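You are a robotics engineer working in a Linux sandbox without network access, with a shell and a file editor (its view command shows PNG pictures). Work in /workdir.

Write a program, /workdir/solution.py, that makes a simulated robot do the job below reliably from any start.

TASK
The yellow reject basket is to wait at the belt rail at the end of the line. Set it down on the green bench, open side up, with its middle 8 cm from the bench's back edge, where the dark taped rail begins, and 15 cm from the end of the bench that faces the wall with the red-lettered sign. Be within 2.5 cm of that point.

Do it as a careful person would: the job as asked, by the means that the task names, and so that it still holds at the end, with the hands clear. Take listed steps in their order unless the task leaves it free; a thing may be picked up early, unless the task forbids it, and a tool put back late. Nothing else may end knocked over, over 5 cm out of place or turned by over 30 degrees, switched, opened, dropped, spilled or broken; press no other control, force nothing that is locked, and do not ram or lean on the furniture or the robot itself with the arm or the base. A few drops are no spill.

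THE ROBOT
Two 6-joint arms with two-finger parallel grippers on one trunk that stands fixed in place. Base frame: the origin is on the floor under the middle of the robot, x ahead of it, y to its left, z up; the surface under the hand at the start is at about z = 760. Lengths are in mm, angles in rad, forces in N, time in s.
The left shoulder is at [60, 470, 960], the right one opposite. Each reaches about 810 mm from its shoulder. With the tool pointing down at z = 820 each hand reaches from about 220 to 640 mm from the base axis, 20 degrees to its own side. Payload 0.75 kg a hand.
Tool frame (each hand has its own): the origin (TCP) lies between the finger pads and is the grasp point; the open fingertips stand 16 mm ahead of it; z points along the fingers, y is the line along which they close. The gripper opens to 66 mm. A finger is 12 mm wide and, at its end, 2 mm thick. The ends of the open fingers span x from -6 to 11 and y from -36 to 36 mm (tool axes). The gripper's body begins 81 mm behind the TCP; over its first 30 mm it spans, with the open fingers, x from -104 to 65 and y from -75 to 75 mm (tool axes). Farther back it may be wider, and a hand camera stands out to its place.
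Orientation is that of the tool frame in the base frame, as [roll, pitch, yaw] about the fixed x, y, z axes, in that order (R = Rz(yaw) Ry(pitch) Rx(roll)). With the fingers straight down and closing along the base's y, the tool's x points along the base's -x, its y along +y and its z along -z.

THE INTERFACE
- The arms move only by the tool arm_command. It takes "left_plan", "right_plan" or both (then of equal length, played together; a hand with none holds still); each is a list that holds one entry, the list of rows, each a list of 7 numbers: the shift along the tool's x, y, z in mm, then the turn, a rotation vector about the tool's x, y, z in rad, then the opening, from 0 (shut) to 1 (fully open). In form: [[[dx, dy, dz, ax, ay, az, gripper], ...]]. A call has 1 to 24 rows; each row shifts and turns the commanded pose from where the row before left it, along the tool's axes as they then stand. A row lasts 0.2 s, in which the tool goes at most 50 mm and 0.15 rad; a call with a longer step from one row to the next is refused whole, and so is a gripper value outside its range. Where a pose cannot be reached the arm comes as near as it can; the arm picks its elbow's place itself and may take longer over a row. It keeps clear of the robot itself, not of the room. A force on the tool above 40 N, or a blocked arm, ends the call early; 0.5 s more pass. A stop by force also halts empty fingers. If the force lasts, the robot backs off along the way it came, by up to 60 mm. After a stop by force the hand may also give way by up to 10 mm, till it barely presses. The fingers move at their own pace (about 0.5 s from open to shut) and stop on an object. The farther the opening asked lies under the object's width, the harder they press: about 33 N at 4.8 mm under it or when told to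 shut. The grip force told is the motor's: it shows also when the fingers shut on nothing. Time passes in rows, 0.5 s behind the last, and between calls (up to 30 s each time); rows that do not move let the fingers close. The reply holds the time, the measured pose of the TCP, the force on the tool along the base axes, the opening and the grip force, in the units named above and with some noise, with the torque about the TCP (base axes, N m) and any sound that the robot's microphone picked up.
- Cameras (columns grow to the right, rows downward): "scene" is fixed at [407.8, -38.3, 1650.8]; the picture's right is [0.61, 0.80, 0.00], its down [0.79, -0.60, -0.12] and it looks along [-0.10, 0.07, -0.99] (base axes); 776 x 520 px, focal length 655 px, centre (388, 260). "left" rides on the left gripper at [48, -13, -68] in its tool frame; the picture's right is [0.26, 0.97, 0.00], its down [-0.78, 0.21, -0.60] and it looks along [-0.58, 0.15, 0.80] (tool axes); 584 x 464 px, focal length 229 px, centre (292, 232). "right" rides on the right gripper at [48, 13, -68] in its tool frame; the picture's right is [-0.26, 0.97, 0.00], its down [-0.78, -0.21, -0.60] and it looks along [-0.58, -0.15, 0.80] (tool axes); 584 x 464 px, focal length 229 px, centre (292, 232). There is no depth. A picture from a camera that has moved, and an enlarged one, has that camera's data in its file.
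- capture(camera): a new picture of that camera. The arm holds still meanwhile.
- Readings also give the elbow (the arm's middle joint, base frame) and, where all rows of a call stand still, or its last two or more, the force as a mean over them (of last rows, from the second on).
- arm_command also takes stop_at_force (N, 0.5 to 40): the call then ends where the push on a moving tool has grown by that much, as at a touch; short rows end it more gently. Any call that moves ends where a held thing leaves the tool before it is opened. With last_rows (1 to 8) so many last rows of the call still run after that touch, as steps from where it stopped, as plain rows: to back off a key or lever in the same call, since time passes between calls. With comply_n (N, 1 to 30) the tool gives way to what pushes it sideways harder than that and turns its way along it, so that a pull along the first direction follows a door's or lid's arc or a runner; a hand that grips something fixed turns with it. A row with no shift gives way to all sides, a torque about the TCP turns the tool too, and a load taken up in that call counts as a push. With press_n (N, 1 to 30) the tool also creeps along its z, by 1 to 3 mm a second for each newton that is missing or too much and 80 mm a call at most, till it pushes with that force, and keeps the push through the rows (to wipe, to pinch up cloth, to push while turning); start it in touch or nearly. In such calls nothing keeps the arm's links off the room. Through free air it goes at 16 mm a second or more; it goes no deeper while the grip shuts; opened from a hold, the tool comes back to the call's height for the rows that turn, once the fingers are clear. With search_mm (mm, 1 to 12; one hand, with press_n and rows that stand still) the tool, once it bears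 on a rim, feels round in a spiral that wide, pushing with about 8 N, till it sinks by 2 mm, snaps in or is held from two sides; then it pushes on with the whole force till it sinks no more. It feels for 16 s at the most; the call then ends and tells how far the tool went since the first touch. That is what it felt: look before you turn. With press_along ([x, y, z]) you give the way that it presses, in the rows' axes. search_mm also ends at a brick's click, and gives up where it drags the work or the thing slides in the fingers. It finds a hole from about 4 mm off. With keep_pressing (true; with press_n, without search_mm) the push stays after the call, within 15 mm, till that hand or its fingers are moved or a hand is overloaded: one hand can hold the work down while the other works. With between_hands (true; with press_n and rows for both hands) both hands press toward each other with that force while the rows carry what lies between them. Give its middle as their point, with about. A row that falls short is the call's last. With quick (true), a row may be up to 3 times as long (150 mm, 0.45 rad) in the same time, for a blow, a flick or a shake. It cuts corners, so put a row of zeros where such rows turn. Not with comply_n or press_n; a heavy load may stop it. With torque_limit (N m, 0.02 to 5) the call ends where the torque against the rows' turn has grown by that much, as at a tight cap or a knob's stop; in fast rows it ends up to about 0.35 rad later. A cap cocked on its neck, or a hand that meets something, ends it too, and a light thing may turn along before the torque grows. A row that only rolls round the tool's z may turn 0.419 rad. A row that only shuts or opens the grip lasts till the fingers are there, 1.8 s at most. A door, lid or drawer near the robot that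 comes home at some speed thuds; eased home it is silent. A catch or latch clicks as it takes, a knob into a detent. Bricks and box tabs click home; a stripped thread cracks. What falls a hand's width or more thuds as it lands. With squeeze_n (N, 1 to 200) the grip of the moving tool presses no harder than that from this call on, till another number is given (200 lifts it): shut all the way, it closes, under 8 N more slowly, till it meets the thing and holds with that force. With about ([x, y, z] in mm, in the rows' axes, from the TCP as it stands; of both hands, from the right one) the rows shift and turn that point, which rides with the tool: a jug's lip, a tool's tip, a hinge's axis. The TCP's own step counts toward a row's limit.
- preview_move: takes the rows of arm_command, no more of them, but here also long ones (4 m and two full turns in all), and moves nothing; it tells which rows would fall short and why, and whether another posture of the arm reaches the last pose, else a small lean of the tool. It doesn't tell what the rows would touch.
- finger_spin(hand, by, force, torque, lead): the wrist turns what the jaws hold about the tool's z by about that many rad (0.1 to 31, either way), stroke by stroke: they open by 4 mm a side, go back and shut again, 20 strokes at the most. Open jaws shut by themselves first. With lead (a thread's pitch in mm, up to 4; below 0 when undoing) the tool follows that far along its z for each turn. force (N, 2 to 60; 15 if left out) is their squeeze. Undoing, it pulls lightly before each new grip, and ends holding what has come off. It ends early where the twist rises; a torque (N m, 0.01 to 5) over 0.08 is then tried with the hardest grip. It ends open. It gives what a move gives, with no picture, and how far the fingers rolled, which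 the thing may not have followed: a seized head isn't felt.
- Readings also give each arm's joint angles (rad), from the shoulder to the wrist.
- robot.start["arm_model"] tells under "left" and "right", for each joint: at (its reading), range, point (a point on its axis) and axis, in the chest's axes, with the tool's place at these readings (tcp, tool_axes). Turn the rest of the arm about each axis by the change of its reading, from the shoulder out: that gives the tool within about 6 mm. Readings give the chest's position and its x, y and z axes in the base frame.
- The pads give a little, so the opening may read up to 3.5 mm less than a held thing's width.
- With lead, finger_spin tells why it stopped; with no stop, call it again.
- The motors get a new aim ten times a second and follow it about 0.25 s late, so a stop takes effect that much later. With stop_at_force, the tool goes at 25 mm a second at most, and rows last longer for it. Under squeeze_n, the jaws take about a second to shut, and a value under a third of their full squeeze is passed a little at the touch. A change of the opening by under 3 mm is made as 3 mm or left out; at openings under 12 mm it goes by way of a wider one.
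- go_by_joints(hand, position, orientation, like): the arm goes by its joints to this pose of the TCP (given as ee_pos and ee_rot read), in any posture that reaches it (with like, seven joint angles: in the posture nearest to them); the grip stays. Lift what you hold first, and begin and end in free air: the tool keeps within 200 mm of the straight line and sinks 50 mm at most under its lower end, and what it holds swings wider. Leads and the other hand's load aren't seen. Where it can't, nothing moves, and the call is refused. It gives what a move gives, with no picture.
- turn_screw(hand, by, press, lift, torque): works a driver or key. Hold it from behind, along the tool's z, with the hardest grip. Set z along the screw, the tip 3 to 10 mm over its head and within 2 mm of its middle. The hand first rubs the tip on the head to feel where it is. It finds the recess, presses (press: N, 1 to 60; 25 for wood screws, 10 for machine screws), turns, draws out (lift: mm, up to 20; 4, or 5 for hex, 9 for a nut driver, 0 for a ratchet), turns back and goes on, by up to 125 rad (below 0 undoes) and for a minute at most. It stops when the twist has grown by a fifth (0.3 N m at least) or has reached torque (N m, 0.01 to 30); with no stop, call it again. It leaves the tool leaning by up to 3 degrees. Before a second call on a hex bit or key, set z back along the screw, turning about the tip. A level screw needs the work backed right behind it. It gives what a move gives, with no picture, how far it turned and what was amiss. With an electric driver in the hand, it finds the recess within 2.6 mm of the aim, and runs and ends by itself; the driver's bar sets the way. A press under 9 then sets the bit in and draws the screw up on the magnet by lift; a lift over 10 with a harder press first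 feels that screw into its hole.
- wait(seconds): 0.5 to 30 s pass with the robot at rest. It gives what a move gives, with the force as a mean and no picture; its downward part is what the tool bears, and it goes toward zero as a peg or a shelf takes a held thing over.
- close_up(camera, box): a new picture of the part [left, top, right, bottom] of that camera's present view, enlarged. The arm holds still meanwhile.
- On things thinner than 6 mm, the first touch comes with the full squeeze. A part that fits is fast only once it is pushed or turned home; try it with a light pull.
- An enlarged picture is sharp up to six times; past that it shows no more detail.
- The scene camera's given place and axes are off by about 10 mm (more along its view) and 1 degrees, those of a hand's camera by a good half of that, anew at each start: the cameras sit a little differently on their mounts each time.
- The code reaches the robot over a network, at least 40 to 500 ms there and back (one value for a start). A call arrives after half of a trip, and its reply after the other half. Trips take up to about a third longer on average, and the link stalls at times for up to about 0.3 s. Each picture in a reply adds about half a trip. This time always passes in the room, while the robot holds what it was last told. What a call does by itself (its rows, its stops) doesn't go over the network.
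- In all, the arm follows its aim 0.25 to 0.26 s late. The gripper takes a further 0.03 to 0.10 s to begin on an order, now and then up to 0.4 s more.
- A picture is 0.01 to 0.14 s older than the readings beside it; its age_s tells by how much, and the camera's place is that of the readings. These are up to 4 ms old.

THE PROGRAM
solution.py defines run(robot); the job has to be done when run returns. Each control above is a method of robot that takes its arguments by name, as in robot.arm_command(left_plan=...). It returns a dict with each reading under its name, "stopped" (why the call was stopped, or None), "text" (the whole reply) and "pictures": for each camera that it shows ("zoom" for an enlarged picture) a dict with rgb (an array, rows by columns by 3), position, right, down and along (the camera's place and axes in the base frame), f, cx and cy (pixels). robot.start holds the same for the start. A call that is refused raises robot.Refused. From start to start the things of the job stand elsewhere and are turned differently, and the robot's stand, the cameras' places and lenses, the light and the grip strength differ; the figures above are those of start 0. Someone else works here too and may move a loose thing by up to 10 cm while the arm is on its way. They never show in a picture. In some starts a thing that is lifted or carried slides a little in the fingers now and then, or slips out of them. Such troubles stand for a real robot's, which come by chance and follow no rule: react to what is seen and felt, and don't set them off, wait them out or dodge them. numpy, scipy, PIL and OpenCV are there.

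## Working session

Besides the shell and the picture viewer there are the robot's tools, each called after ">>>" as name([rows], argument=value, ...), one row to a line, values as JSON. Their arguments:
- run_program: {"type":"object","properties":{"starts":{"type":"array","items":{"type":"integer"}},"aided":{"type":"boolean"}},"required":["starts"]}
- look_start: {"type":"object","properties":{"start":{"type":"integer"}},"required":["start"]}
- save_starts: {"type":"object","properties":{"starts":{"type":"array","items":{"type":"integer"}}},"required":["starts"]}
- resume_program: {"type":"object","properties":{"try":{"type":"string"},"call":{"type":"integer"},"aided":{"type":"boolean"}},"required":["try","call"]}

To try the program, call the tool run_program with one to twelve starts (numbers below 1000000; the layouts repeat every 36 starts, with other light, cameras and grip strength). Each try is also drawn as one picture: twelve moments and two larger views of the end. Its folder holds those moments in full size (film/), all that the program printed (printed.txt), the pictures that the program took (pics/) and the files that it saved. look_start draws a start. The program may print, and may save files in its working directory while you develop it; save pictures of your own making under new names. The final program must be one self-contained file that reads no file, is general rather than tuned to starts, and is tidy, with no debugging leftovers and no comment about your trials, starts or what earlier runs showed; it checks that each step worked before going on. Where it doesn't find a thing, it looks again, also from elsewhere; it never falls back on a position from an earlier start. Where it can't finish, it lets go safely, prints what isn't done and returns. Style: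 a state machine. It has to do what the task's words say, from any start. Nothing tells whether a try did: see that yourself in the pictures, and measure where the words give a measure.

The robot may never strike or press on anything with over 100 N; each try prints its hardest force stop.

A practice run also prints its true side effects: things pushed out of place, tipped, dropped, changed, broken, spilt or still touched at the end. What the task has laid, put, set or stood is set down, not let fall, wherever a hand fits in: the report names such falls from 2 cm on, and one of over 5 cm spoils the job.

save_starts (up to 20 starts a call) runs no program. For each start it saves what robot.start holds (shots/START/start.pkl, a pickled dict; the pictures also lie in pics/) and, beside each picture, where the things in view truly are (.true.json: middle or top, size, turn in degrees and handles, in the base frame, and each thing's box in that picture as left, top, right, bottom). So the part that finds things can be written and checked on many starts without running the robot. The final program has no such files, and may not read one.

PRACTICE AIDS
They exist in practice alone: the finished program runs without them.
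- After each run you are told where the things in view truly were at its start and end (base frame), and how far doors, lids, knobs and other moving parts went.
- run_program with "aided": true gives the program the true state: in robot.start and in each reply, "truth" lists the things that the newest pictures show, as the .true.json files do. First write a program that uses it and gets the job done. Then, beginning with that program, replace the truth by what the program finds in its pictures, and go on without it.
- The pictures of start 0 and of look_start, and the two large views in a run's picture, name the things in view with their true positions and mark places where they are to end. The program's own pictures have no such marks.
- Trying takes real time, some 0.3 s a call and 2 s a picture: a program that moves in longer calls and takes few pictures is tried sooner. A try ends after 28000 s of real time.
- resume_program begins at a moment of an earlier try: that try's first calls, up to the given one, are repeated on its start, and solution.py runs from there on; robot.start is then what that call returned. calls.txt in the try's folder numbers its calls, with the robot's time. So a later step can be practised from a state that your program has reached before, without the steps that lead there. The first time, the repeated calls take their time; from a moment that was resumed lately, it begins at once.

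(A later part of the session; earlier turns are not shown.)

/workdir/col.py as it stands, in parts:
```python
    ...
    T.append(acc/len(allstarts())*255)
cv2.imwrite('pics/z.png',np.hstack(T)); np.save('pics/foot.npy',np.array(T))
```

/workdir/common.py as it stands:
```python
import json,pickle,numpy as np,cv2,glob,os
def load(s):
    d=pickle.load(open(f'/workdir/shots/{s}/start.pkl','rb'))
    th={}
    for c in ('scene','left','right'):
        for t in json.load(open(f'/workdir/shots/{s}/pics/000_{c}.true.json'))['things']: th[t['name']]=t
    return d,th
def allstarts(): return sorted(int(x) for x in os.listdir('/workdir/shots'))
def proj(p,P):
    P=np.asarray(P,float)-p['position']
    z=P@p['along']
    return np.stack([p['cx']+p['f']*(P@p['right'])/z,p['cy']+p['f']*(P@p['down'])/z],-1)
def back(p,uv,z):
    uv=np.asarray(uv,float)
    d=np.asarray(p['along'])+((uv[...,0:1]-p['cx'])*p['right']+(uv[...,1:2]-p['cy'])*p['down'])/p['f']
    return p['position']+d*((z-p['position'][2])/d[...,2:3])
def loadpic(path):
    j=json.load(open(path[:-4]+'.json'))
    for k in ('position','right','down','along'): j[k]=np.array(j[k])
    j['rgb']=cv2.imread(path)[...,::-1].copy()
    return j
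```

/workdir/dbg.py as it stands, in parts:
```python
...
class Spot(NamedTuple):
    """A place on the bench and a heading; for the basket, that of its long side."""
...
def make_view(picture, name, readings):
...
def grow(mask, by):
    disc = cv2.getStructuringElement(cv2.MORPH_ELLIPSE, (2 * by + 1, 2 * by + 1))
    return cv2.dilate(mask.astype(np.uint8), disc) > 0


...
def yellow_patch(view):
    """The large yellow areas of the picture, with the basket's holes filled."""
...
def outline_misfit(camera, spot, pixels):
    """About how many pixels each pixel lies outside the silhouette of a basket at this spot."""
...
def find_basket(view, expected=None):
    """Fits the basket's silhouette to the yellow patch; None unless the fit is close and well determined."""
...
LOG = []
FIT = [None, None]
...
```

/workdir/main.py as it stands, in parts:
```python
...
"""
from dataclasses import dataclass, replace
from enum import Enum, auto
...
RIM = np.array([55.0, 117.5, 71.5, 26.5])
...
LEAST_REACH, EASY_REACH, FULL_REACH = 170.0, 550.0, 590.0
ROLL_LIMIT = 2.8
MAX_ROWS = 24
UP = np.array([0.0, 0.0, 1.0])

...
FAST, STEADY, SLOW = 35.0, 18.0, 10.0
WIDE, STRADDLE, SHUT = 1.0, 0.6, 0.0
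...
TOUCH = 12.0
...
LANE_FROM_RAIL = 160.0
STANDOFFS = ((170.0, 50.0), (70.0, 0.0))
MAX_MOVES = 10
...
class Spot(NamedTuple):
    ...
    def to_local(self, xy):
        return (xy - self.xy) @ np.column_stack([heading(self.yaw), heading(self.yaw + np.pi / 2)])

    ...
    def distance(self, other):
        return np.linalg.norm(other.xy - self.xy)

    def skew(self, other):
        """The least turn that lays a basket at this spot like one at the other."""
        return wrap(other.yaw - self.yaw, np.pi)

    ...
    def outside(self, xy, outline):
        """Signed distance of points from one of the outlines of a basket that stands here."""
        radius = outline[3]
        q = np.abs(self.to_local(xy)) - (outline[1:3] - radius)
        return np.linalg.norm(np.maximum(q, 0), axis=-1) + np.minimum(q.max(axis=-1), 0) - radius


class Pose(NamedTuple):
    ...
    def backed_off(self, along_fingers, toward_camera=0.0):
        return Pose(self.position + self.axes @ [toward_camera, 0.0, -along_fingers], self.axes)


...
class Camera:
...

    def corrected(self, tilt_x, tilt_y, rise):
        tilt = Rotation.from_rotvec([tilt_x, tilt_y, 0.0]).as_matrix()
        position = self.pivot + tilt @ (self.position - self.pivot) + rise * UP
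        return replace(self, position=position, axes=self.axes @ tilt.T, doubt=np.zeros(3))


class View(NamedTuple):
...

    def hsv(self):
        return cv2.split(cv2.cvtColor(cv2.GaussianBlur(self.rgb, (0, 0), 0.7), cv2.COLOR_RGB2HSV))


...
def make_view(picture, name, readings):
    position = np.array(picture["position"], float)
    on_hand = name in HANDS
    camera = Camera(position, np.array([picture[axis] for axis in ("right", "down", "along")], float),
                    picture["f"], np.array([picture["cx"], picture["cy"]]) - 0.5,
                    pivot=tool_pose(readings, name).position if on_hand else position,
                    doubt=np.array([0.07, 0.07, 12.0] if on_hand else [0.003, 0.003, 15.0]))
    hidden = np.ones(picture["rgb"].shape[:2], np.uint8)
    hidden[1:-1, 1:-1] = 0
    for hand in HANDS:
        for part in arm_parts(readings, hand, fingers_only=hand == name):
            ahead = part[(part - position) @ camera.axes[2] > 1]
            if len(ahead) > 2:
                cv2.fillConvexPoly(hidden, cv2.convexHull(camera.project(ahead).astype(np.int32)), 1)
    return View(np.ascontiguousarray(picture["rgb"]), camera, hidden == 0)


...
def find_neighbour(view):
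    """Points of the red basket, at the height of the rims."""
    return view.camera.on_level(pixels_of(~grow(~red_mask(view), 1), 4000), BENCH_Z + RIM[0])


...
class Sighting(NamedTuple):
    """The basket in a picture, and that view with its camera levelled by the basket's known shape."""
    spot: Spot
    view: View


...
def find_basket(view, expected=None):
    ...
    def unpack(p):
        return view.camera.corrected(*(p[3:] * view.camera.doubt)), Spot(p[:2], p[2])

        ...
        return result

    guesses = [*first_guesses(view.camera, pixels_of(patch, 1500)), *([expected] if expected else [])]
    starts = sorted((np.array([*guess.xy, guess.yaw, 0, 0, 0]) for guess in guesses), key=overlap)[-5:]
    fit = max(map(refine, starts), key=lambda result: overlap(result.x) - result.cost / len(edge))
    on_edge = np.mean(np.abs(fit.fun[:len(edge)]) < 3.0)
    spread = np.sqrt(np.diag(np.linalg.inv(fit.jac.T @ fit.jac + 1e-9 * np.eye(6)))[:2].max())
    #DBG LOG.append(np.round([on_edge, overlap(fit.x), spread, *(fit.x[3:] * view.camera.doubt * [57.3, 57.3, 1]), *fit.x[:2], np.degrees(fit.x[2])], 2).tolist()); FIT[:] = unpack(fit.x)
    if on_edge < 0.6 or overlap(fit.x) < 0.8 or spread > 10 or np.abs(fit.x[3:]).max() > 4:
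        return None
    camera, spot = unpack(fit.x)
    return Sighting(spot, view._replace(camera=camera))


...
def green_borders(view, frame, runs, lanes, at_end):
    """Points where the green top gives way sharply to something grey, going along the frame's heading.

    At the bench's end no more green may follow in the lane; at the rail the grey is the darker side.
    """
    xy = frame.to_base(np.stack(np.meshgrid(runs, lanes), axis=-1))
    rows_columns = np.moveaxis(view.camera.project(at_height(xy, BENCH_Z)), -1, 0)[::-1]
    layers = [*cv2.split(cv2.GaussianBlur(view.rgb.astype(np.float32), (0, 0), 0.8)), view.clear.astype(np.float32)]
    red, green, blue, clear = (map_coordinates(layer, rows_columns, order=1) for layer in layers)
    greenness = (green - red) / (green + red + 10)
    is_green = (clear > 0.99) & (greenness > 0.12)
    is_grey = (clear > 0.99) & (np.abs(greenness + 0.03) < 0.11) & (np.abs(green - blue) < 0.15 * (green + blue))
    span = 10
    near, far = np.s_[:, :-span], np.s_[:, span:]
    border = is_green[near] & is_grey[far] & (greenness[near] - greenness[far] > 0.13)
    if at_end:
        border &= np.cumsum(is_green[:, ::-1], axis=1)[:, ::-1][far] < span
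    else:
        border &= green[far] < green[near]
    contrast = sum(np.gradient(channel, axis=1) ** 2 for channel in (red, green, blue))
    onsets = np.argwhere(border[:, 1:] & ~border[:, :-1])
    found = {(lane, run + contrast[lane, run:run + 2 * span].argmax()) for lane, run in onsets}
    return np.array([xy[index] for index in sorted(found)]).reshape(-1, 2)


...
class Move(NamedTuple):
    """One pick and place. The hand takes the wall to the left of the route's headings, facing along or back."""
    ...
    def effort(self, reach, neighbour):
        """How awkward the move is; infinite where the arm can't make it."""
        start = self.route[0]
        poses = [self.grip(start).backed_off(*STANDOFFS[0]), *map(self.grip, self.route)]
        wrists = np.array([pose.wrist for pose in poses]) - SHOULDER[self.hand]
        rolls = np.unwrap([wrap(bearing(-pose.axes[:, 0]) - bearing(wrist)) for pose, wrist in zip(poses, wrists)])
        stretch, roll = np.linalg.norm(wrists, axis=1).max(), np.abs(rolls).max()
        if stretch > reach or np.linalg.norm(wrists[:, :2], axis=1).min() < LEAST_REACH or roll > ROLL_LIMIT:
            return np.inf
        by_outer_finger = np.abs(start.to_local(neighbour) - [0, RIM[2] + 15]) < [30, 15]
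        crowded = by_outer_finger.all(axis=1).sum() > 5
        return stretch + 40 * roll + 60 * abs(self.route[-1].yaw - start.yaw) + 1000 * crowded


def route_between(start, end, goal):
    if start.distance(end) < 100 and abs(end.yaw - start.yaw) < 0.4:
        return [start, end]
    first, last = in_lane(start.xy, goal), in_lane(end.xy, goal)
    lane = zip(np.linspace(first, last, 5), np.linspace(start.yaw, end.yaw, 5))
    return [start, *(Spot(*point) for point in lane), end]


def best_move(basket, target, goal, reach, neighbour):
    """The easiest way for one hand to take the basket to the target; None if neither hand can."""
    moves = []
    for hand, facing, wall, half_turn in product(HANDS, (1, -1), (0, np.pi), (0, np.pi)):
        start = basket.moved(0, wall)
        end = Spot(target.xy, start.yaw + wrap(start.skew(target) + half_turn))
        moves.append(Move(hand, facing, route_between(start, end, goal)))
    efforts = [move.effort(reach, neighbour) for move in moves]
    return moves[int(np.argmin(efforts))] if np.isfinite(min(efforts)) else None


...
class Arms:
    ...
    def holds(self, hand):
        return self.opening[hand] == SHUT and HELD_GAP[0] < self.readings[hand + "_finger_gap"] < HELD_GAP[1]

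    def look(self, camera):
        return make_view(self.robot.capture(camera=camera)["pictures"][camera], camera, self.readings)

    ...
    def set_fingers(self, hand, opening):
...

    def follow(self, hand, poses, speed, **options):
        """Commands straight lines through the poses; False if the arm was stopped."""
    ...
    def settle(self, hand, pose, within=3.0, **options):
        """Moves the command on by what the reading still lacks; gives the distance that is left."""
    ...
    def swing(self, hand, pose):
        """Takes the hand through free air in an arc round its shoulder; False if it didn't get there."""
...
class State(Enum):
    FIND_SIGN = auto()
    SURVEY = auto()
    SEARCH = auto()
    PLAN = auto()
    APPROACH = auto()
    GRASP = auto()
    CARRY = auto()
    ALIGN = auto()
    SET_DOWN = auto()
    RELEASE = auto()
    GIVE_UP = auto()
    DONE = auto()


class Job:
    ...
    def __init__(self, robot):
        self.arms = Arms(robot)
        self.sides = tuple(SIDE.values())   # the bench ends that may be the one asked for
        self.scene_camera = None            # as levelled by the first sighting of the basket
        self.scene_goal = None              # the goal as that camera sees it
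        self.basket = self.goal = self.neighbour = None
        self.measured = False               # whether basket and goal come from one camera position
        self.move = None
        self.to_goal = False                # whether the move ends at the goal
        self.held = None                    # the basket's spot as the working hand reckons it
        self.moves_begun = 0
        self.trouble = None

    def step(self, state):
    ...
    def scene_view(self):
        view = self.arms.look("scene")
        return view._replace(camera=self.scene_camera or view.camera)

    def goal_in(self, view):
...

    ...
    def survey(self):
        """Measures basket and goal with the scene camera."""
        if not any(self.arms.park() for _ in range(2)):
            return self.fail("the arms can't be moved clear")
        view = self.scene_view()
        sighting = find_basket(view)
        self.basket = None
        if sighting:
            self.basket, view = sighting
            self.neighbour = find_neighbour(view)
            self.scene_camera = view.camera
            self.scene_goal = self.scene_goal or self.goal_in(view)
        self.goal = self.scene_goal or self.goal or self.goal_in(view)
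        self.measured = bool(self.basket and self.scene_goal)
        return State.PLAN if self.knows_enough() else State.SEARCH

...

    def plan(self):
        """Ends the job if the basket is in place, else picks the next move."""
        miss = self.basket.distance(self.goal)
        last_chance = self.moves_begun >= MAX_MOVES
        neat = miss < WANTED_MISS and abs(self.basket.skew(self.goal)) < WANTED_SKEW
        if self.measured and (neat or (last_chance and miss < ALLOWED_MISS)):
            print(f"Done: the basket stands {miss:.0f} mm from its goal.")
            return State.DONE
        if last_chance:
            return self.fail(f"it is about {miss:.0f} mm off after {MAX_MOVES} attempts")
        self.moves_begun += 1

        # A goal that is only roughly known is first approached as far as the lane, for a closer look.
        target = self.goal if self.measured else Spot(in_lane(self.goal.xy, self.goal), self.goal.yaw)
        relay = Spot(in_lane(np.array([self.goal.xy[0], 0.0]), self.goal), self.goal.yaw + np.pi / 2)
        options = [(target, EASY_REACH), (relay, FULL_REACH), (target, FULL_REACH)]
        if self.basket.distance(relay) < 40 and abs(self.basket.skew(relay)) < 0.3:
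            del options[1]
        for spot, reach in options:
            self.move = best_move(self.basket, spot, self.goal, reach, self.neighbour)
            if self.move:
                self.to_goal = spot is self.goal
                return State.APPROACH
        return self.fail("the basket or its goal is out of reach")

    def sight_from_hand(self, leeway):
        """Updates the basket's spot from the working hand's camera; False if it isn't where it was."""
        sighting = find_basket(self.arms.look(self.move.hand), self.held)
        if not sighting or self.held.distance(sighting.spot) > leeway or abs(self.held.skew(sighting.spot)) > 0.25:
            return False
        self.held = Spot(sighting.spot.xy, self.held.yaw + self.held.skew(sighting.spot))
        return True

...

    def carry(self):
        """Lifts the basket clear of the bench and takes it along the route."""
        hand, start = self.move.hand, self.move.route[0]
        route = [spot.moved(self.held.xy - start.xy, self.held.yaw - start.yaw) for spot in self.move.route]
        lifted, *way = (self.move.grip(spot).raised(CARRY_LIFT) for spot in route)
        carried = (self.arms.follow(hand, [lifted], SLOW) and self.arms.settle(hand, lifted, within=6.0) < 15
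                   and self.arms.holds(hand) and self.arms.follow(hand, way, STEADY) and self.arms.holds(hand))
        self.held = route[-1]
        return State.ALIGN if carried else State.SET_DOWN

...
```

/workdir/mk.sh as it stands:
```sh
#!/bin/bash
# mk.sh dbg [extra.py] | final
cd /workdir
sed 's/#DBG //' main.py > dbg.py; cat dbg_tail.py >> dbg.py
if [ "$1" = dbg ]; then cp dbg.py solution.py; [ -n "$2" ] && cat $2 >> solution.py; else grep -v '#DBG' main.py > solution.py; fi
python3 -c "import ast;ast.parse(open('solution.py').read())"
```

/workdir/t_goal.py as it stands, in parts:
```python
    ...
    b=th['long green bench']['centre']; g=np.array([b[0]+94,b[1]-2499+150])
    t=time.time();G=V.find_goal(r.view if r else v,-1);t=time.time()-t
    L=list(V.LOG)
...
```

```bash
cd /workdir; ls runs/009_start0 | head -8; sed -n 1,62p runs/009_start0/trace.txt | cut -c1-200
cat > vw.py <<'E'
import pickle,cv2,numpy as np,sys,glob
import dbg as V
def lv(f):
    p,cam,rd,truth,state,held=pickle.load(open(f,'rb')); p['rgb']=cv2.imdecode(p['rgb'],1)
    return V.make_view(p,cam,rd),cam,rd,truth,state,(V.Spot(*held) if held else None)
def draw(f,sc=.7):
    v,cam,rd,truth,state,held=lv(f); V.LOG.clear(); V.FIT[:]=None,None
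    r=V.find_basket(v,held)
    im=v.rgb.copy(); im[~v.clear]=im[~v.clear]//2+np.array([0,0,100],np.uint8)
    patch=V.yellow_patch(v); im[V.grow(patch&V.grow(~patch,1)&~V.grow(~v.clear,3),1)]=[0,255,255]
    if V.FIT[0] is not None:
        g=np.stack(np.meshgrid(np.arange(im.shape[1]),np.arange(im.shape[0])),-1).astype(float)
        m=V.outline_misfit(*V.FIT,g)<0; im[m&V.grow(~m,1)]=[255,0,255]
    print(f,state,bool(r),V.LOG)
    im=cv2.resize(im,(int(584*sc),int(464*sc)),interpolation=cv2.INTER_AREA)
    cv2.putText(im,f[5:-4]+' '+state,(3,14),0,.45,(255,255,255),1)
    return im
def sheet(T,cols=4,out='pics/z.png'):
    T=list(T); cols=min(cols,len(T))
    while len(T)%cols: T.append(T[0]*0)
    cv2.imwrite(out,np.vstack([np.hstack(T[i:i+cols]) for i in range(0,len(T),cols)])[...,::-1])
if __name__=='__main__': sheet(draw(f) for f in sys.argv[1:])
E
python3 vw.py $(ls runs/009_start0/v*left.pkl | head -5 | tail -4) $(ls runs/009_start21/v*right.pkl | head -6 | tail -4)
```

```text
calls.txt
film
film.png
pics
printed.txt
solution.py
trace.txt
v004_right.pkl
FIND_SIGN
   1 4.5 l 19 [226.0, 636.0, 1074.1] F [7.7, 6.9, 4.7] gap 66.0 [([445.0, 182.0, 790.0], -90.0, 0)] 
   2 8.8 r 18 [225.8, -635.2, 1073.8] F [8.5, -7.7, 4.4] gap 66.0 [([445.0, 182.0, 790.0], -90.0, 0)] 
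   3 12.0 r 12 [376.4, -554.5, 1136.4] F [0.9, -0.9, 5.6] gap 66.0 [([445.0, 182.0, 790.0], -90.0, 0)] 
   4 capture right [([445.0, 182.0, 790.0], -90.0, 0)]
SURVEY
   5 15.6 r 12 [222.9, -634.0, 1071.4] F [1.6, 1.4, -6.9] gap 66.0 [([445.0, 182.0, 790.0], -90.0, 0)] 
   6 capture scene [([445.0, 182.0, 790.0], -90.0, 0)]
     fit [1.0, 0.98, 1.87, 0.06, 0.06, 37.97, 451.74, 169.01, 1.13]
     fit ('line', 195, 211)
     fit ('line', 86, 87)
     basket ([452.0, 169.0], 1.1) goal ([481.0, -166.0], 91.0) True
PLAN
     move left 1 ([452.0, 169.0], 1.1) ([398.0, -2.0], 1.0)
APPROACH
   7 20.5 l 15 [396.1, 284.8, 963.1] F [-11.4, 5.0, -1.5] gap 66.0 [([445.0, 182.0, 790.0], -90.0, 0)] 
   8 capture left [([445.0, 182.0, 790.0], -90.0, 0)]
   9 23.5 l 6 [444.2, 269.5, 868.4] F [-13.1, 3.1, 1.5] gap 40.1 [([401.0, 195.0, 790.0], -90.0, 0)] 
   10 capture left [([387.0, 199.0, 790.0], -90.0, 0)]
     fit [1.0, 0.99, 0.84, -0.59, 0.07, 6.03, 445.27, 189.23, 178.96]
     fit [1.0, 0.99, 2.5, 0.33, -0.11, 7.81, 391.15, 206.96, 178.17]
RELEASE
   11 26.3 l 4 [444.7, 269.4, 868.1] F [-14.7, 3.0, 0.7] gap 40.1 [([360.0, 207.0, 790.0], -90.0, 0)] 
      EXTRA {'left_mean force': [-14.0, 3.83, 0.35], 'right_mean force': [2.95, -0.91, -4.65]}
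   12 28.4 l 7 [444.0, 305.8, 969.8] F [-0.2, -1.0, -8.8] gap 40.1 [([360.0, 207.0, 790.0], -90.0, 0)] 
SURVEY
   13 32.0 l 14 [226.6, 635.1, 1073.3] F [7.7, 7.5, 4.8] gap 66.0 [([360.0, 207.0, 790.0], -90.0, 0)] 
   14 capture scene [([360.0, 207.0, 790.0], -90.0, 0)]
     fit [1.0, 1.0, 0.13, 0.0, 0.0, 0.0, 366.27, 192.41, 0.98]
     basket ([366.0, 192.0], 1.0) goal ([481.0, -166.0], 91.0) True
PLAN
     move left 1 ([366.0, 192.0], 1.0) ([398.0, -2.0], 1.0)
APPROACH
   15 36.1 l 12 [315.2, 306.8, 966.3] F [1.3, 0.7, 7.4] gap 66.0 [([360.0, 207.0, 790.0], -90.0, 0)] 
   16 capture left [([360.0, 207.0, 790.0], -90.0, 0)]
   17 38.9 l 6 [358.6, 296.0, 867.8] F [-10.4, 3.4, 3.1] gap 40.1 [([360.0, 207.0, 790.0], -90.0, 0)] 
   18 39.9 l 1 [363.7, 297.0, 864.3] F [-9.1, 2.7, 3.0] gap 40.1 [([360.0, 207.0, 790.0], -90.0, 0)] 
   19 capture left [([360.0, 207.0, 790.0], -90.0, 0)]
     fit [1.0, 0.99, 0.94, -0.29, 0.09, 7.45, 360.9, 215.43, 178.85]
     fit [1.0, 0.99, 6.54, 0.34, -0.06, 7.58, 363.94, 214.34, 178.58]
GRASP
   20 42.2 l 2 [366.7, 292.8, 851.0] F [-9.8, 4.7, 3.8] gap 40.1 [([360.0, 207.0, 790.0], -90.0, 0)] 
   21 45.1 l 6 [369.9, 274.3, 799.8] F [-1.0, 1.4, 5.2] gap 40.1 [([360.0, 207.0, 790.0], -90.0, 0)] 
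   22 46.1 l 1 [367.2, 273.3, 798.5] F [2.6, 0.3, 4.2] gap 40.1 [([360.0, 207.0, 790.0], -90.0, 0)] 
   23 capture left [([360.0, 207.0, 790.0], -90.0, 0)]
     fit [0.97, 0.97, 12.78, -1.4, 6.05, 19.37, 372.68, 212.11, 178.31]
RELEASE
   24 48.9 l 4 [366.8, 273.5, 798.4] F [3.1, -0.4, 3.9] gap 40.1 [([360.0, 207.0, 790.0], -90.0, 0)] 
      EXTRA {'left_mean force': [3.28, -0.24, 4.43], 'right_mean force': [2.83, -1.33, -4.37]}
   25 51.0 l 7 [363.2, 309.6, 904.7] F [-0.8, -0.5, -9.4] gap 40.1 [([360.0, 207.0, 790.0], -90.0, 0)] 
SURVEY
   26 54.6 l 14 [224.2, 631.9, 1070.0] F [1.7, 0.5, -7.6] gap 66.0 [([360.0, 207.0, 790.0], -90.0, 0)] 
   27 capture scene [([360.0, 207.0, 790.0], -90.0, 0)]
     fit [1.0, 1.0, 0.13, 0.0, 0.0, 0.0, 366.27, 192.41, 0.98]
     basket ([366.0, 192.0], 1.0) goal ([481.0, -166.0], 91.0) True
PLAN
     move left 1 ([366.0, 192.0], 1.0) ([398.0, -2.0], 1.0)
APPROACH
   28 58.7 l 12 [316.0, 306.7, 965.4] F [1.8, 0.5, 7.2] gap 66.0 [([360.0, 207.0, 790.0], -90.0, 0)] 
   29 capture left [([360.0, 207.0, 790.0], -90.0, 0)]
   30 61.6 l 6 [360.1, 296.5, 867.9] F [-10.9, 3.2, 1.7] gap 40.1 [([360.0, 207.0, 790.0], -90.0, 0)] 
   31 capture left [([360.0, 207.0, 790.0], -90.0, 0)]
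runs/009_start0/v010_left.pkl APPROACH True [[1.0, 0.99, 2.5, 0.33, -0.11, 7.81, 391.15, 206.96, 178.17]]
runs/009_start0/v016_left.pkl APPROACH True [[1.0, 0.99, 0.94, -0.29, 0.09, 7.45, 360.9, 215.43, 178.85]]
runs/009_start0/v019_left.pkl APPROACH True [[1.0, 0.99, 6.54, 0.34, -0.06, 7.58, 363.94, 214.34, 178.58]]
runs/009_start0/v023_left.pkl GRASP False [[0.97, 0.97, 12.78, -1.4, 6.05, 19.37, 372.68, 212.11, 178.31]]
runs/009_start21/v010_right.pkl APPROACH True [[0.89, 0.99, 4.07, -1.78, 0.29, -1.68, 409.44, -117.3, 0.52]]
runs/009_start21/v016_right.pkl APPROACH True [[1.0, 0.99, 0.75, -0.41, 0.66, -4.46, 364.32, -130.37, 1.16]]
runs/009_start21/v018_right.pkl APPROACH True [[1.0, 1.0, 6.95, -2.62, 0.44, 0.98, 373.56, -131.88, 1.1]]
runs/009_start21/v024_right.pkl GRASP False [[1.0, 1.0, 17.94, 0.32, 3.11, -2.63, 367.62, -130.84, 181.2]]
```

View /workdir/pics/z.png

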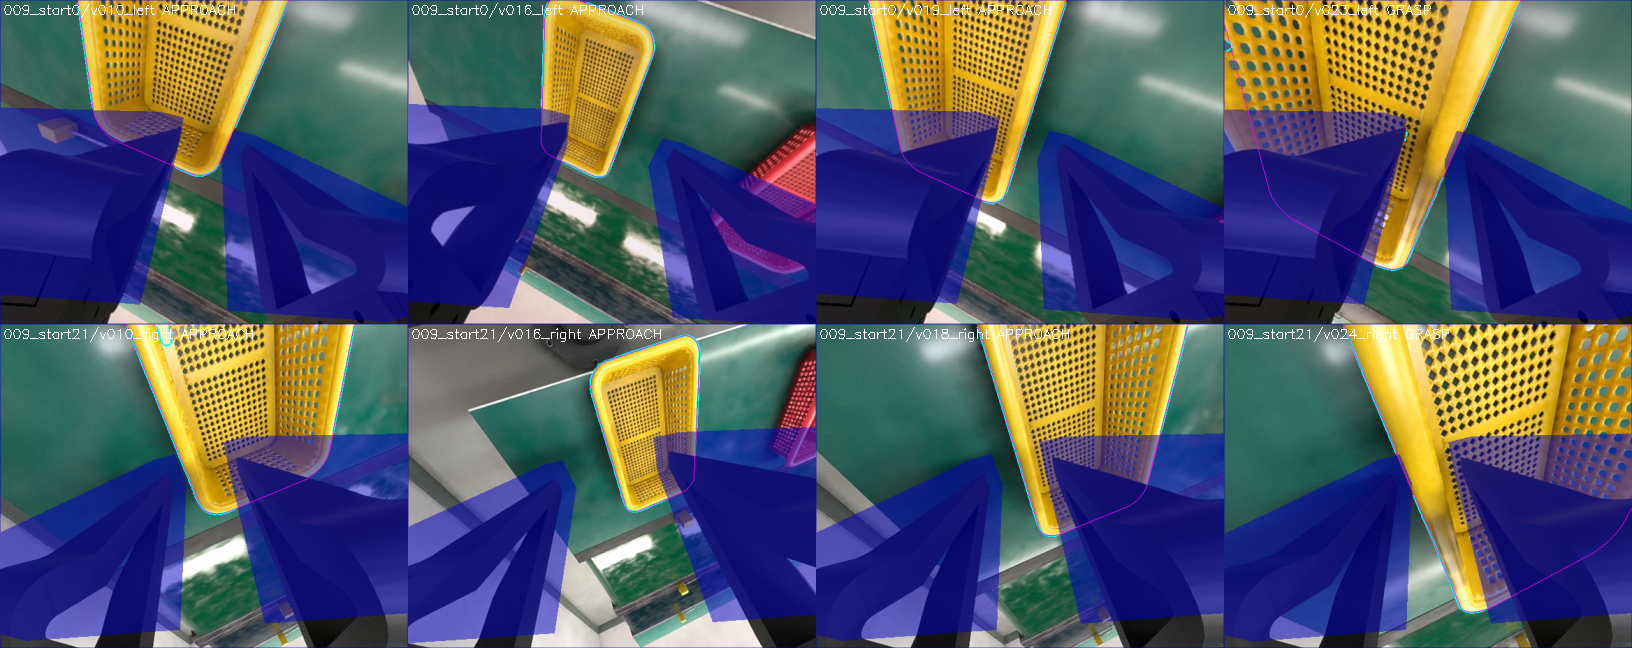

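```bash
cd /workdir; python3 - <<'E'
s=open('main.py').read()
def rep(a,b,n=1):
    global s
    assert s.count(a)==n,(a,s.count(a))
    s=s.replace(a,b)
rep('''from dataclasses import''','''from collections import Counter
from dataclasses import''')
rep('''    def corrected(self, tilt_x, tilt_y, rise):
''','''    def corrected(self, correction, doubt_left=0.0):
        tilt_x, tilt_y, rise = correction
''')
rep("doubt=np.zeros(3))","doubt=doubt_left * self.doubt)")
rep('''    def hsv(self):
''','''    def corrected(self, correction, doubt_left=0.0):
        return self._replace(camera=self.camera.corrected(correction, doubt_left))

    def hsv(self):
''')
rep("[0.003, 0.003, 15.0]","[0.003, 0.003, 20.0]")
rep('''    """The basket in a picture, and that view with its camera levelled by the basket's known shape."""
    spot: Spot
    view: View
''','''    """The basket in a picture, and the correction of the camera that the basket's known shape gives."""
    spot: Spot
    correction: np.ndarray
''')
rep("view.camera.corrected(*(p[3:] * view.camera.doubt))","view.camera.corrected(p[3:] * view.camera.doubt)")
rep('''    camera, spot = unpack(fit.x)
    return Sighting(spot, view._replace(camera=camera))
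''','''    return Sighting(Spot(fit.x[:2], fit.x[2]), fit.x[3:] * view.camera.doubt)
''')
rep("spread > 10 or","spread > 12 or")
rep("no more green may follow","no more colour may follow")
rep("(np.abs(greenness + 0.03) < 0.11)","(np.abs(greenness + 0.05) < 0.13)")
rep('''        border &= np.cumsum(is_green[:, ::-1], axis=1)[:, ::-1][far] < span
''','''        coloured = is_green | ((clear > 0.99) & (blue < 0.55 * red))
        border &= np.cumsum(coloured[:, ::-1], axis=1)[:, ::-1][far] < span
''')
rep('''        by_outer_finger = np.abs(start.to_local(neighbour) - [0, RIM[2] + 15]) < [30, 15]
        crowded = by_outer_finger.all(axis=1).sum() > 5
''','''        by_outer_finger = (np.abs(start.to_local(neighbour) - [0, RIM[2]]) < [30, FINGER_ROOM]).all(axis=1)
        in_the_way = np.any([spot.outside(neighbour, RIM) < 0 for spot in self.route[1:]], axis=0)
        crowded = sum(points.sum() > 5 for points in (by_outer_finger, in_the_way))
''')
rep('''ROLL_LIMIT = 2.8
''','''ROLL_LIMIT = 2.8
FINGER_ROOM = 55.0
''')
rep('''def best_move(basket, target, goal, reach, neighbour):
    """The easiest way for one hand to take the basket to the target; None if neither hand can."""
    moves = []
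''','''def possible_moves(basket, target, goal):
    """Each way for one hand to take the basket to the target, whether within its reach or not."""
''')
rep('''        moves.append(Move(hand, facing, route_between(start, end, goal)))
    efforts = [move.effort(reach, neighbour) for move in moves]
    return moves[int(np.argmin(efforts))] if np.isfinite(min(efforts)) else None
''','''        yield Move(hand, facing, route_between(start, end, goal))
''')
rep('''        self.scene_camera = None            # as levelled by the first sighting of the basket
        self.scene_goal = None              # the goal as that camera sees it
''','''        self.corrections = {}               # for each camera, from a sighting of the basket
        self.scene_goal = None              # the goal as the corrected scene camera sees it
''')
rep('''        self.moves_begun = 0
''','''        self.moves_begun = 0
        self.failed_grips = Counter()       # by hand and facing
''')
rep('''        return view._replace(camera=self.scene_camera or view.camera)
''','''        return view.corrected(self.corrections["scene"]) if self.scene_goal else view
''')
rep('''            self.basket, view = sighting
            self.neighbour = find_neighbour(view)
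            self.scene_camera = view.camera
            self.scene_goal = self.scene_goal or self.goal_in(view)
''','''            view = view.corrected(sighting.correction)
            self.basket, self.neighbour = sighting.spot, find_neighbour(view)
            if not self.scene_goal:
                self.scene_goal, self.corrections["scene"] = self.goal_in(view), sighting.correction
''')
rep('''                self.basket, view = sighting
                self.neighbour = find_neighbour(view)
''','''                view = view.corrected(sighting.correction)
                self.basket, self.neighbour = sighting.spot, find_neighbour(view)
''')
rep('''            self.move = best_move(self.basket, spot, self.goal, reach, self.neighbour)
''','''            self.move = self.easiest_move(spot, reach)
''')
rep('''    def plan(self):
''','''    def easiest_move(self, target, reach):
        """The easiest move to the target, with a liking for grips that haven't failed; None if there is none."""
        def effort(move):
            return move.effort(reach, self.neighbour) + 80 * self.failed_grips[move.hand, move.facing]

        move = min(possible_moves(self.basket, target, self.goal), key=effort)
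        return move if np.isfinite(effort(move)) else None

    def plan(self):
''')
a=s.index('    def sight_from_hand'); b=s.index('    def carry(self)')
s=s[:a]+'''    def track(self, sighting, leeway):
        """Takes the basket's spot from a sighting by the working hand; False if it isn't where it was."""
        if not sighting or self.held.distance(sighting.spot) > leeway or abs(self.held.skew(sighting.spot)) > 0.25:
            return False
        self.held = Spot(sighting.spot.xy, self.held.yaw + self.held.skew(sighting.spot))
        return True

    def still_there(self):
        view = self.arms.look(self.move.hand).corrected(self.corrections[self.move.hand], doubt_left=0.25)
        return self.track(find_basket(view, self.held), leeway=25)

    def grip_failed(self, then):
        self.failed_grips[self.move.hand, self.move.facing] += 1
        return then

    def approach(self):
        """Brings the hand high over the basket, where its camera sees the whole of it."""
        hand, self.held = self.move.hand, self.move.route[0]
        if not self.arms.swing(hand, self.move.grip(self.held).backed_off(*OVERVIEW)):
            return self.grip_failed(State.SURVEY)
        sighting = find_basket(self.arms.look(hand), self.held)
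        if not self.track(sighting, leeway=70):
            return self.grip_failed(State.SURVEY)
        self.corrections[hand] = sighting.correction
        return State.HOVER

    def hover(self):
        """Brings the fingertips to just over the wall and checks that the basket is still there."""
        hand, above = self.move.hand, self.move.grip(self.held).backed_off(HOVER)
        self.arms.opening[hand] = STRADDLE
        if (self.arms.follow(hand, [above], STEADY) and self.arms.settle(hand, above, within=5.0) < 15
                and self.still_there()):
            return State.GRASP
        return self.grip_failed(State.RELEASE)

    def grasp(self):
        """Lowers the fingers astride the wall and shuts them on it."""
        hand, grip = self.move.hand, self.move.grip(self.held)
        self.arms.settle(hand, grip.backed_off(HOVER - 15), within=5.0)
        if self.arms.settle(hand, grip, stop_at_force=TOUCH) < 10 and self.still_there():
            self.arms.set_fingers(hand, SHUT)
        return State.CARRY if self.arms.holds(hand) else self.grip_failed(State.RELEASE)

'''+s[b:]
rep("STANDOFFS = ((170.0, 50.0), (70.0, 0.0))","OVERVIEW, HOVER = (170.0, 50.0), 70.0")
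rep("*STANDOFFS[0]","*OVERVIEW")
rep('''    GRASP = auto()
''','''    HOVER = auto()
    GRASP = auto()
''')
rep('''            view = self.scene_view()
            sighting = find_basket(view._replace(camera=view.camera.corrected(0, 0, -lift)), self.scene_goal)
''','''            sighting = find_basket(self.scene_view().corrected([0, 0, -lift]), self.scene_goal)
''')
open('main.py','w').write(s)
E
sed -i 's/r.view if r else v/v.corrected(r.correction) if r else v/' t_goal.py
./mk.sh dbg; export OMP_NUM_THREADS=1; python3 t_goal.py 0 > a.txt & python3 t_goal.py 1 | grep -E 'FALSE|none'; wait; grep -E 'FALSE|none' a.txt; sed -n '/^GRASP/,$p' runs/009_start6/trace.txt | grep -v EXTRA| cut -c1-150 | sed -n '1,22p;42,66p'
```

```text
none [19, 31, 37, 43, 47, 61, 67, 71, 85]
18 FALSE LEFT
58 FALSE LEFT
none [0, 30, 42, 44, 48, 60, 68, 70, 72, 74, 78, 80]
GRASP
   11 23.8 l 2 [347.3, 338.4, 850.6] F [-8.6, 3.6, 3.3] gap 40.0 [([343.0, 256.0, 790.0], -90.0, 0)] 
   12 26.7 l 6 [353.7, 319.6, 800.2] F [2.5, -0.4, 7.3] gap 40.0 [([343.0, 256.0, 790.0], -90.0, 0)] 
   13 27.6 l 1 [347.0, 320.4, 797.0] F [5.3, -1.0, 3.3] gap 39.7 [([343.0, 256.0, 790.0], -90.0, 0)] 
   14 capture left [([343.0, 256.0, 790.0], -90.0, 0)]
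   15 30.7 l 4 [346.9, 319.8, 797.2] F [-2.0, -0.7, 5.4] gap 5.8 [([343.0, 261.0, 790.0], -90.0, 0)] 
     fit [0.94, 0.98, 2.9, 0.85, 8.94, 24.14, 370.62, 263.63, -0.08]
CARRY
   16 32.4 l 5 [365.2, 322.7, 815.5] F [-1.4, -1.3, -10.8] gap 4.8 [([361.0, 265.0, 805.0], -91.0, 3)] 
   17 33.2 l 1 [370.0, 323.2, 822.5] F [1.1, -0.9, -8.3] gap 4.8 [([366.0, 266.0, 812.0], -91.0, 3)] 
   18 37.9 l 20 [415.9, 71.4, 827.3] F [-12.2, 12.9, 0.8] gap 4.8 [([414.0, 11.0, 817.0], -90.0, 3)] 
ALIGN
   19 39.0 l 2 [413.2, 70.0, 807.5] F [-9.1, 11.0, 3.6] gap 4.8 [([411.0, 10.0, 797.0], -90.0, 3)] 
SET_DOWN
   20 40.1 l 2 [415.8, 68.5, 800.8] F [-8.0, 9.8, 7.5] gap 4.8 [([412.0, 9.0, 792.0], -90.0, 2)] 
   21 41.0 l 1 [416.8, 68.1, 799.3] F [-0.4, 3.1, 8.6] gap 4.8 [([413.0, 8.0, 791.0], -91.0, 1)] 
   22 41.9 l 1 [416.7, 67.9, 798.3] F [-0.9, 5.1, 9.1] gap 4.8 [([413.0, 8.0, 791.0], -91.0, 1)] 
   23 43.2 l 1 [416.0, 68.4, 797.6] F [-1.8, 2.9, 2.3] gap 5.1 [([412.0, 8.0, 790.0], -90.0, 1)] stopped in row 1 (left hand): the force on the tool c
RELEASE
   24 44.9 l 4 [416.5, 69.5, 797.3] F [-2.4, 3.9, 0.2] gap 40.0 [([412.0, 8.0, 790.0], -90.0, 0)] 
   25 47.0 l 7 [413.8, 105.8, 899.6] F [6.7, -5.6, -6.4] gap 40.0 [([412.0, 8.0, 790.0], -90.0, 0)] 
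SURVEY
     fit [0.99, 0.98, 5.32, -0.88, 12.29, 18.2, 443.96, 4.11, 180.57]
CARRY
   37 71.0 r 4 [441.7, -55.1, 820.6] F [-18.1, -15.5, 1.2] gap 5.4 [([429.0, -1.0, 809.0], -89.0, 3)] 
   38 76.5 r 24 [359.2, -192.8, 813.3] F [9.8, 9.8, -7.1] gap 5.4 [([421.0, -180.0, 800.0], -173.0, 6)] 
   39 78.5 r 7 [434.8, -204.8, 821.1] F [-11.7, -9.6, 0.8] gap 5.1 [([497.0, -198.0, 808.0], 180.0, 5)] 
ALIGN
   40 79.7 r 2 [437.4, -207.0, 810.5] F [-18.2, -15.2, 5.8] gap 5.4 [([499.0, -200.0, 798.0], -180.0, 5)] 
   41 capture scene [([499.0, -200.0, 798.0], -180.0, 4)]
   42 81.9 r 4 [413.7, -205.4, 802.0] F [12.6, 9.7, -3.0] gap 5.4 [([477.0, -200.0, 793.0], 178.0, 2)] 
   43 82.8 r 1 [405.9, -207.8, 804.3] F [12.2, 9.0, -7.6] gap 5.1 [([469.0, -201.0, 794.0], 180.0, 3)] 
   44 83.6 r 1 [403.9, -208.4, 806.0] F [11.1, 9.1, -6.9] gap 5.1 [([467.0, -201.0, 795.0], -180.0, 3)] 
   45 84.5 r 1 [403.7, -208.2, 806.2] F [5.7, 3.9, -8.1] gap 5.1 [([467.0, -201.0, 795.0], -180.0, 3)] 
   46 capture scene [([467.0, -201.0, 795.0], -180.0, 3)]
     fit [1.0, 0.98, 0.18, 0.0, 0.0, 0.0, 494.62, -199.52, 90.46]
     fit [1.0, 0.99, 0.13, 0.0, 0.0, 0.0, 462.19, -201.37, 89.96]
SET_DOWN
   47 86.3 r 2 [406.5, -205.2, 806.8] F [3.0, 1.1, 3.4] gap 5.1 [([470.0, -198.0, 797.0], -180.0, 2)] 
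   48 87.5 r 2 [406.1, -205.5, 802.1] F [1.8, 1.7, 8.0] gap 5.1 [([469.0, -199.0, 792.0], 180.0, 2)] 
   49 88.7 r 1 [405.3, -206.8, 797.3] F [-1.7, -2.2, 9.1] gap 5.4 [([469.0, -199.0, 790.0], -180.0, 0)] 
RELEASE
   50 91.1 r 4 [405.2, -206.9, 797.5] F [-0.4, 0.0, -0.8] gap 39.4 [([469.0, -199.0, 790.0], -180.0, 0)] 
   51 93.4 r 8 [365.2, -210.1, 897.3] F [-1.9, -1.9, -9.8] gap 39.4 [([469.0, -199.0, 790.0], -180.0, 0)] 
SURVEY
   52 97.5 r 17 [225.9, -632.6, 1065.2] F [1.1, 0.4, -9.1] gap 65.9 [([469.0, -199.0, 790.0], -180.0, 0)] 
   53 capture scene [([469.0, -199.0, 790.0], -180.0, 0)]
```

>>> run_program(starts=[0,21,13,12,33,78], aided=true)

```text
start 0: the program ran to its end; ended at 314 s after 148 calls; force stops 0; side effects: none; picture: runs/010_start0/film.png
truly, at the start (base frame, mm): yellow reject basket middle [445.0, 182.0, 790.0], turned -90.0 degrees; long green bench middle [374.0, 2199.0, 745.0], turned -90.0 degrees; wide red basket middle [370.0, 550.0, 791.0], turned -90.0 degrees
truly, at the end (base frame, mm): yellow reject basket middle [388.0, 12.0, 790.0], turned -90.0 degrees; long green bench middle [374.0, 2199.0, 745.0], turned -90.0 degrees; wide red basket middle [370.0, 550.0, 791.0], turned -90.0 degrees
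find surv plan appr hove gras carr alig set_ rele surv plan appr hove gras rele surv plan appr hove gras rele surv plan appr hove gras rele surv plan appr hove gras rele surv plan appr hove gras rele surv plan appr hove gras rele surv plan appr hove gras rele surv plan appr hove gras rele surv plan appr hove gras rele surv plan give Not done: the yellow basket isn't known to stand at its place by the rail; it is about 183 mm off after 10 attempts.

start 21: the program ran to its end; ended at 228 s after 131 calls; force stops 0; side effects: none; picture: runs/010_start21/film.png
truly, at the start (base frame, mm): yellow reject basket middle [450.0, -96.0, 790.0], turned -90.0 degrees; long green bench middle [424.0, 2149.0, 745.0], turned -90.0 degrees; wide red basket middle [420.0, 273.0, 791.0], turned -90.0 degrees
truly, at the end (base frame, mm): yellow reject basket middle [516.0, -196.0, 790.0], turned -180.0 degrees; long green bench middle [424.0, 2149.0, 745.0], turned -90.0 degrees
find surv plan appr hove gras rele surv plan appr hove gras rele surv plan appr hove gras rele surv plan appr hove gras rele surv plan appr hove gras rele surv plan appr hove gras carr alig set_ rele surv plan appr hove gras carr alig set_ rele surv plan Done: the basket stands 1 mm from its goal.

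start 13: the program ran to its end; ended at 177 s after 83 calls; force stops 0; side effects: none; picture: runs/010_start13/film.png
truly, at the start (base frame, mm): yellow reject basket middle [318.0, 172.0, 790.0], turned -90.0 degrees; long green bench middle [374.0, 2099.0, 745.0], turned -90.0 degrees; wide red basket middle [370.0, 368.0, 791.0], turned -90.0 degrees
truly, at the end (base frame, mm): yellow reject basket middle [472.0, -245.0, 790.0], turned 0.0 degrees; long green bench middle [374.0, 2099.0, 745.0], turned -90.0 degrees; wide red basket middle [370.0, 368.0, 791.0], turned -90.0 degrees
find surv plan appr hove gras rele surv plan appr hove gras carr alig set_ rele surv plan appr hove rele surv plan appr hove gras carr alig set_ rele surv plan Done: the basket stands 8 mm from its goal.

start 12: the program ran to its end; ended at 298 s after 133 calls; force stops 0; side effects: none; picture: runs/010_start12/film.png
truly, at the start (base frame, mm): yellow reject basket middle [511.0, 243.0, 791.0], turned -90.0 degrees; long green bench middle [424.0, 2149.0, 745.0], turned -90.0 degrees; wide red basket middle [506.0, 450.0, 792.0], turned -90.0 degrees
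truly, at the end (base frame, mm): yellow reject basket middle [439.0, 10.0, 790.0], turned -90.0 degrees; long green bench middle [424.0, 2149.0, 745.0], turned -90.0 degrees; wide red basket middle [506.0, 450.0, 792.0], turned -90.0 degrees
find surv plan appr hove gras rele surv plan appr hove gras rele surv plan appr hove gras carr alig set_ rele surv plan appr hove rele surv plan appr hove rele surv plan appr hove gras rele surv plan appr hove gras rele surv plan appr hove rele surv plan appr hove gras rele surv plan appr hove rele surv plan give Not done: the yellow basket isn't known to stand at its place by the rail; it is about 225 mm off after 10 attempts.

start 33: the program ran to its end; ended at 157 s after 84 calls; force stops 0; side effects: none; picture: runs/010_start33/film.png
truly, at the start (base frame, mm): yellow reject basket middle [382.0, 150.0, 790.0], turned -90.0 degrees; long green bench middle [424.0, 1949.0, 745.0], turned -90.0 degrees
truly, at the end (base frame, mm): yellow reject basket middle [520.0, -402.0, 790.0], turned 179.0 degrees; long green bench middle [424.0, 1949.0, 745.0], turned -90.0 degrees; wide red basket middle [420.0, 440.0, 791.0], turned -90.0 degrees
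find surv plan appr hove rele surv plan appr hove gras rele surv plan appr hove gras carr alig set_ rele surv plan appr hove gras carr alig set_ rele surv plan Done: the basket stands 5 mm from its goal.

start 78: the program ran to its end; ended at 297 s after 152 calls; force stops 0; side effects: none; picture: runs/010_start78/film.png
truly, at the start (base frame, mm): yellow reject basket middle [343.0, 256.0, 790.0], turned -90.0 degrees; long green bench middle [374.0, 2149.0, 745.0], turned -90.0 degrees; wide red basket middle [413.0, 450.0, 791.0], turned -90.0 degrees
truly, at the end (base frame, mm): yellow reject basket middle [477.0, -197.0, 790.0], turned -2.0 degrees; long green bench middle [374.0, 2149.0, 745.0], turned -90.0 degrees; wide red basket middle [413.0, 450.0, 791.0], turned -90.0 degrees
find surv plan appr hove gras carr alig set_ rele surv plan appr hove gras rele surv plan appr hove gras rele surv plan appr hove gras rele surv plan appr hove gras rele surv plan appr hove gras rele surv plan appr hove gras rele surv plan appr hove gras rele surv plan appr hove gras rele surv plan appr hove gras carr alig set_ rele surv plan Done: the basket stands 4 mm from its goal.
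```

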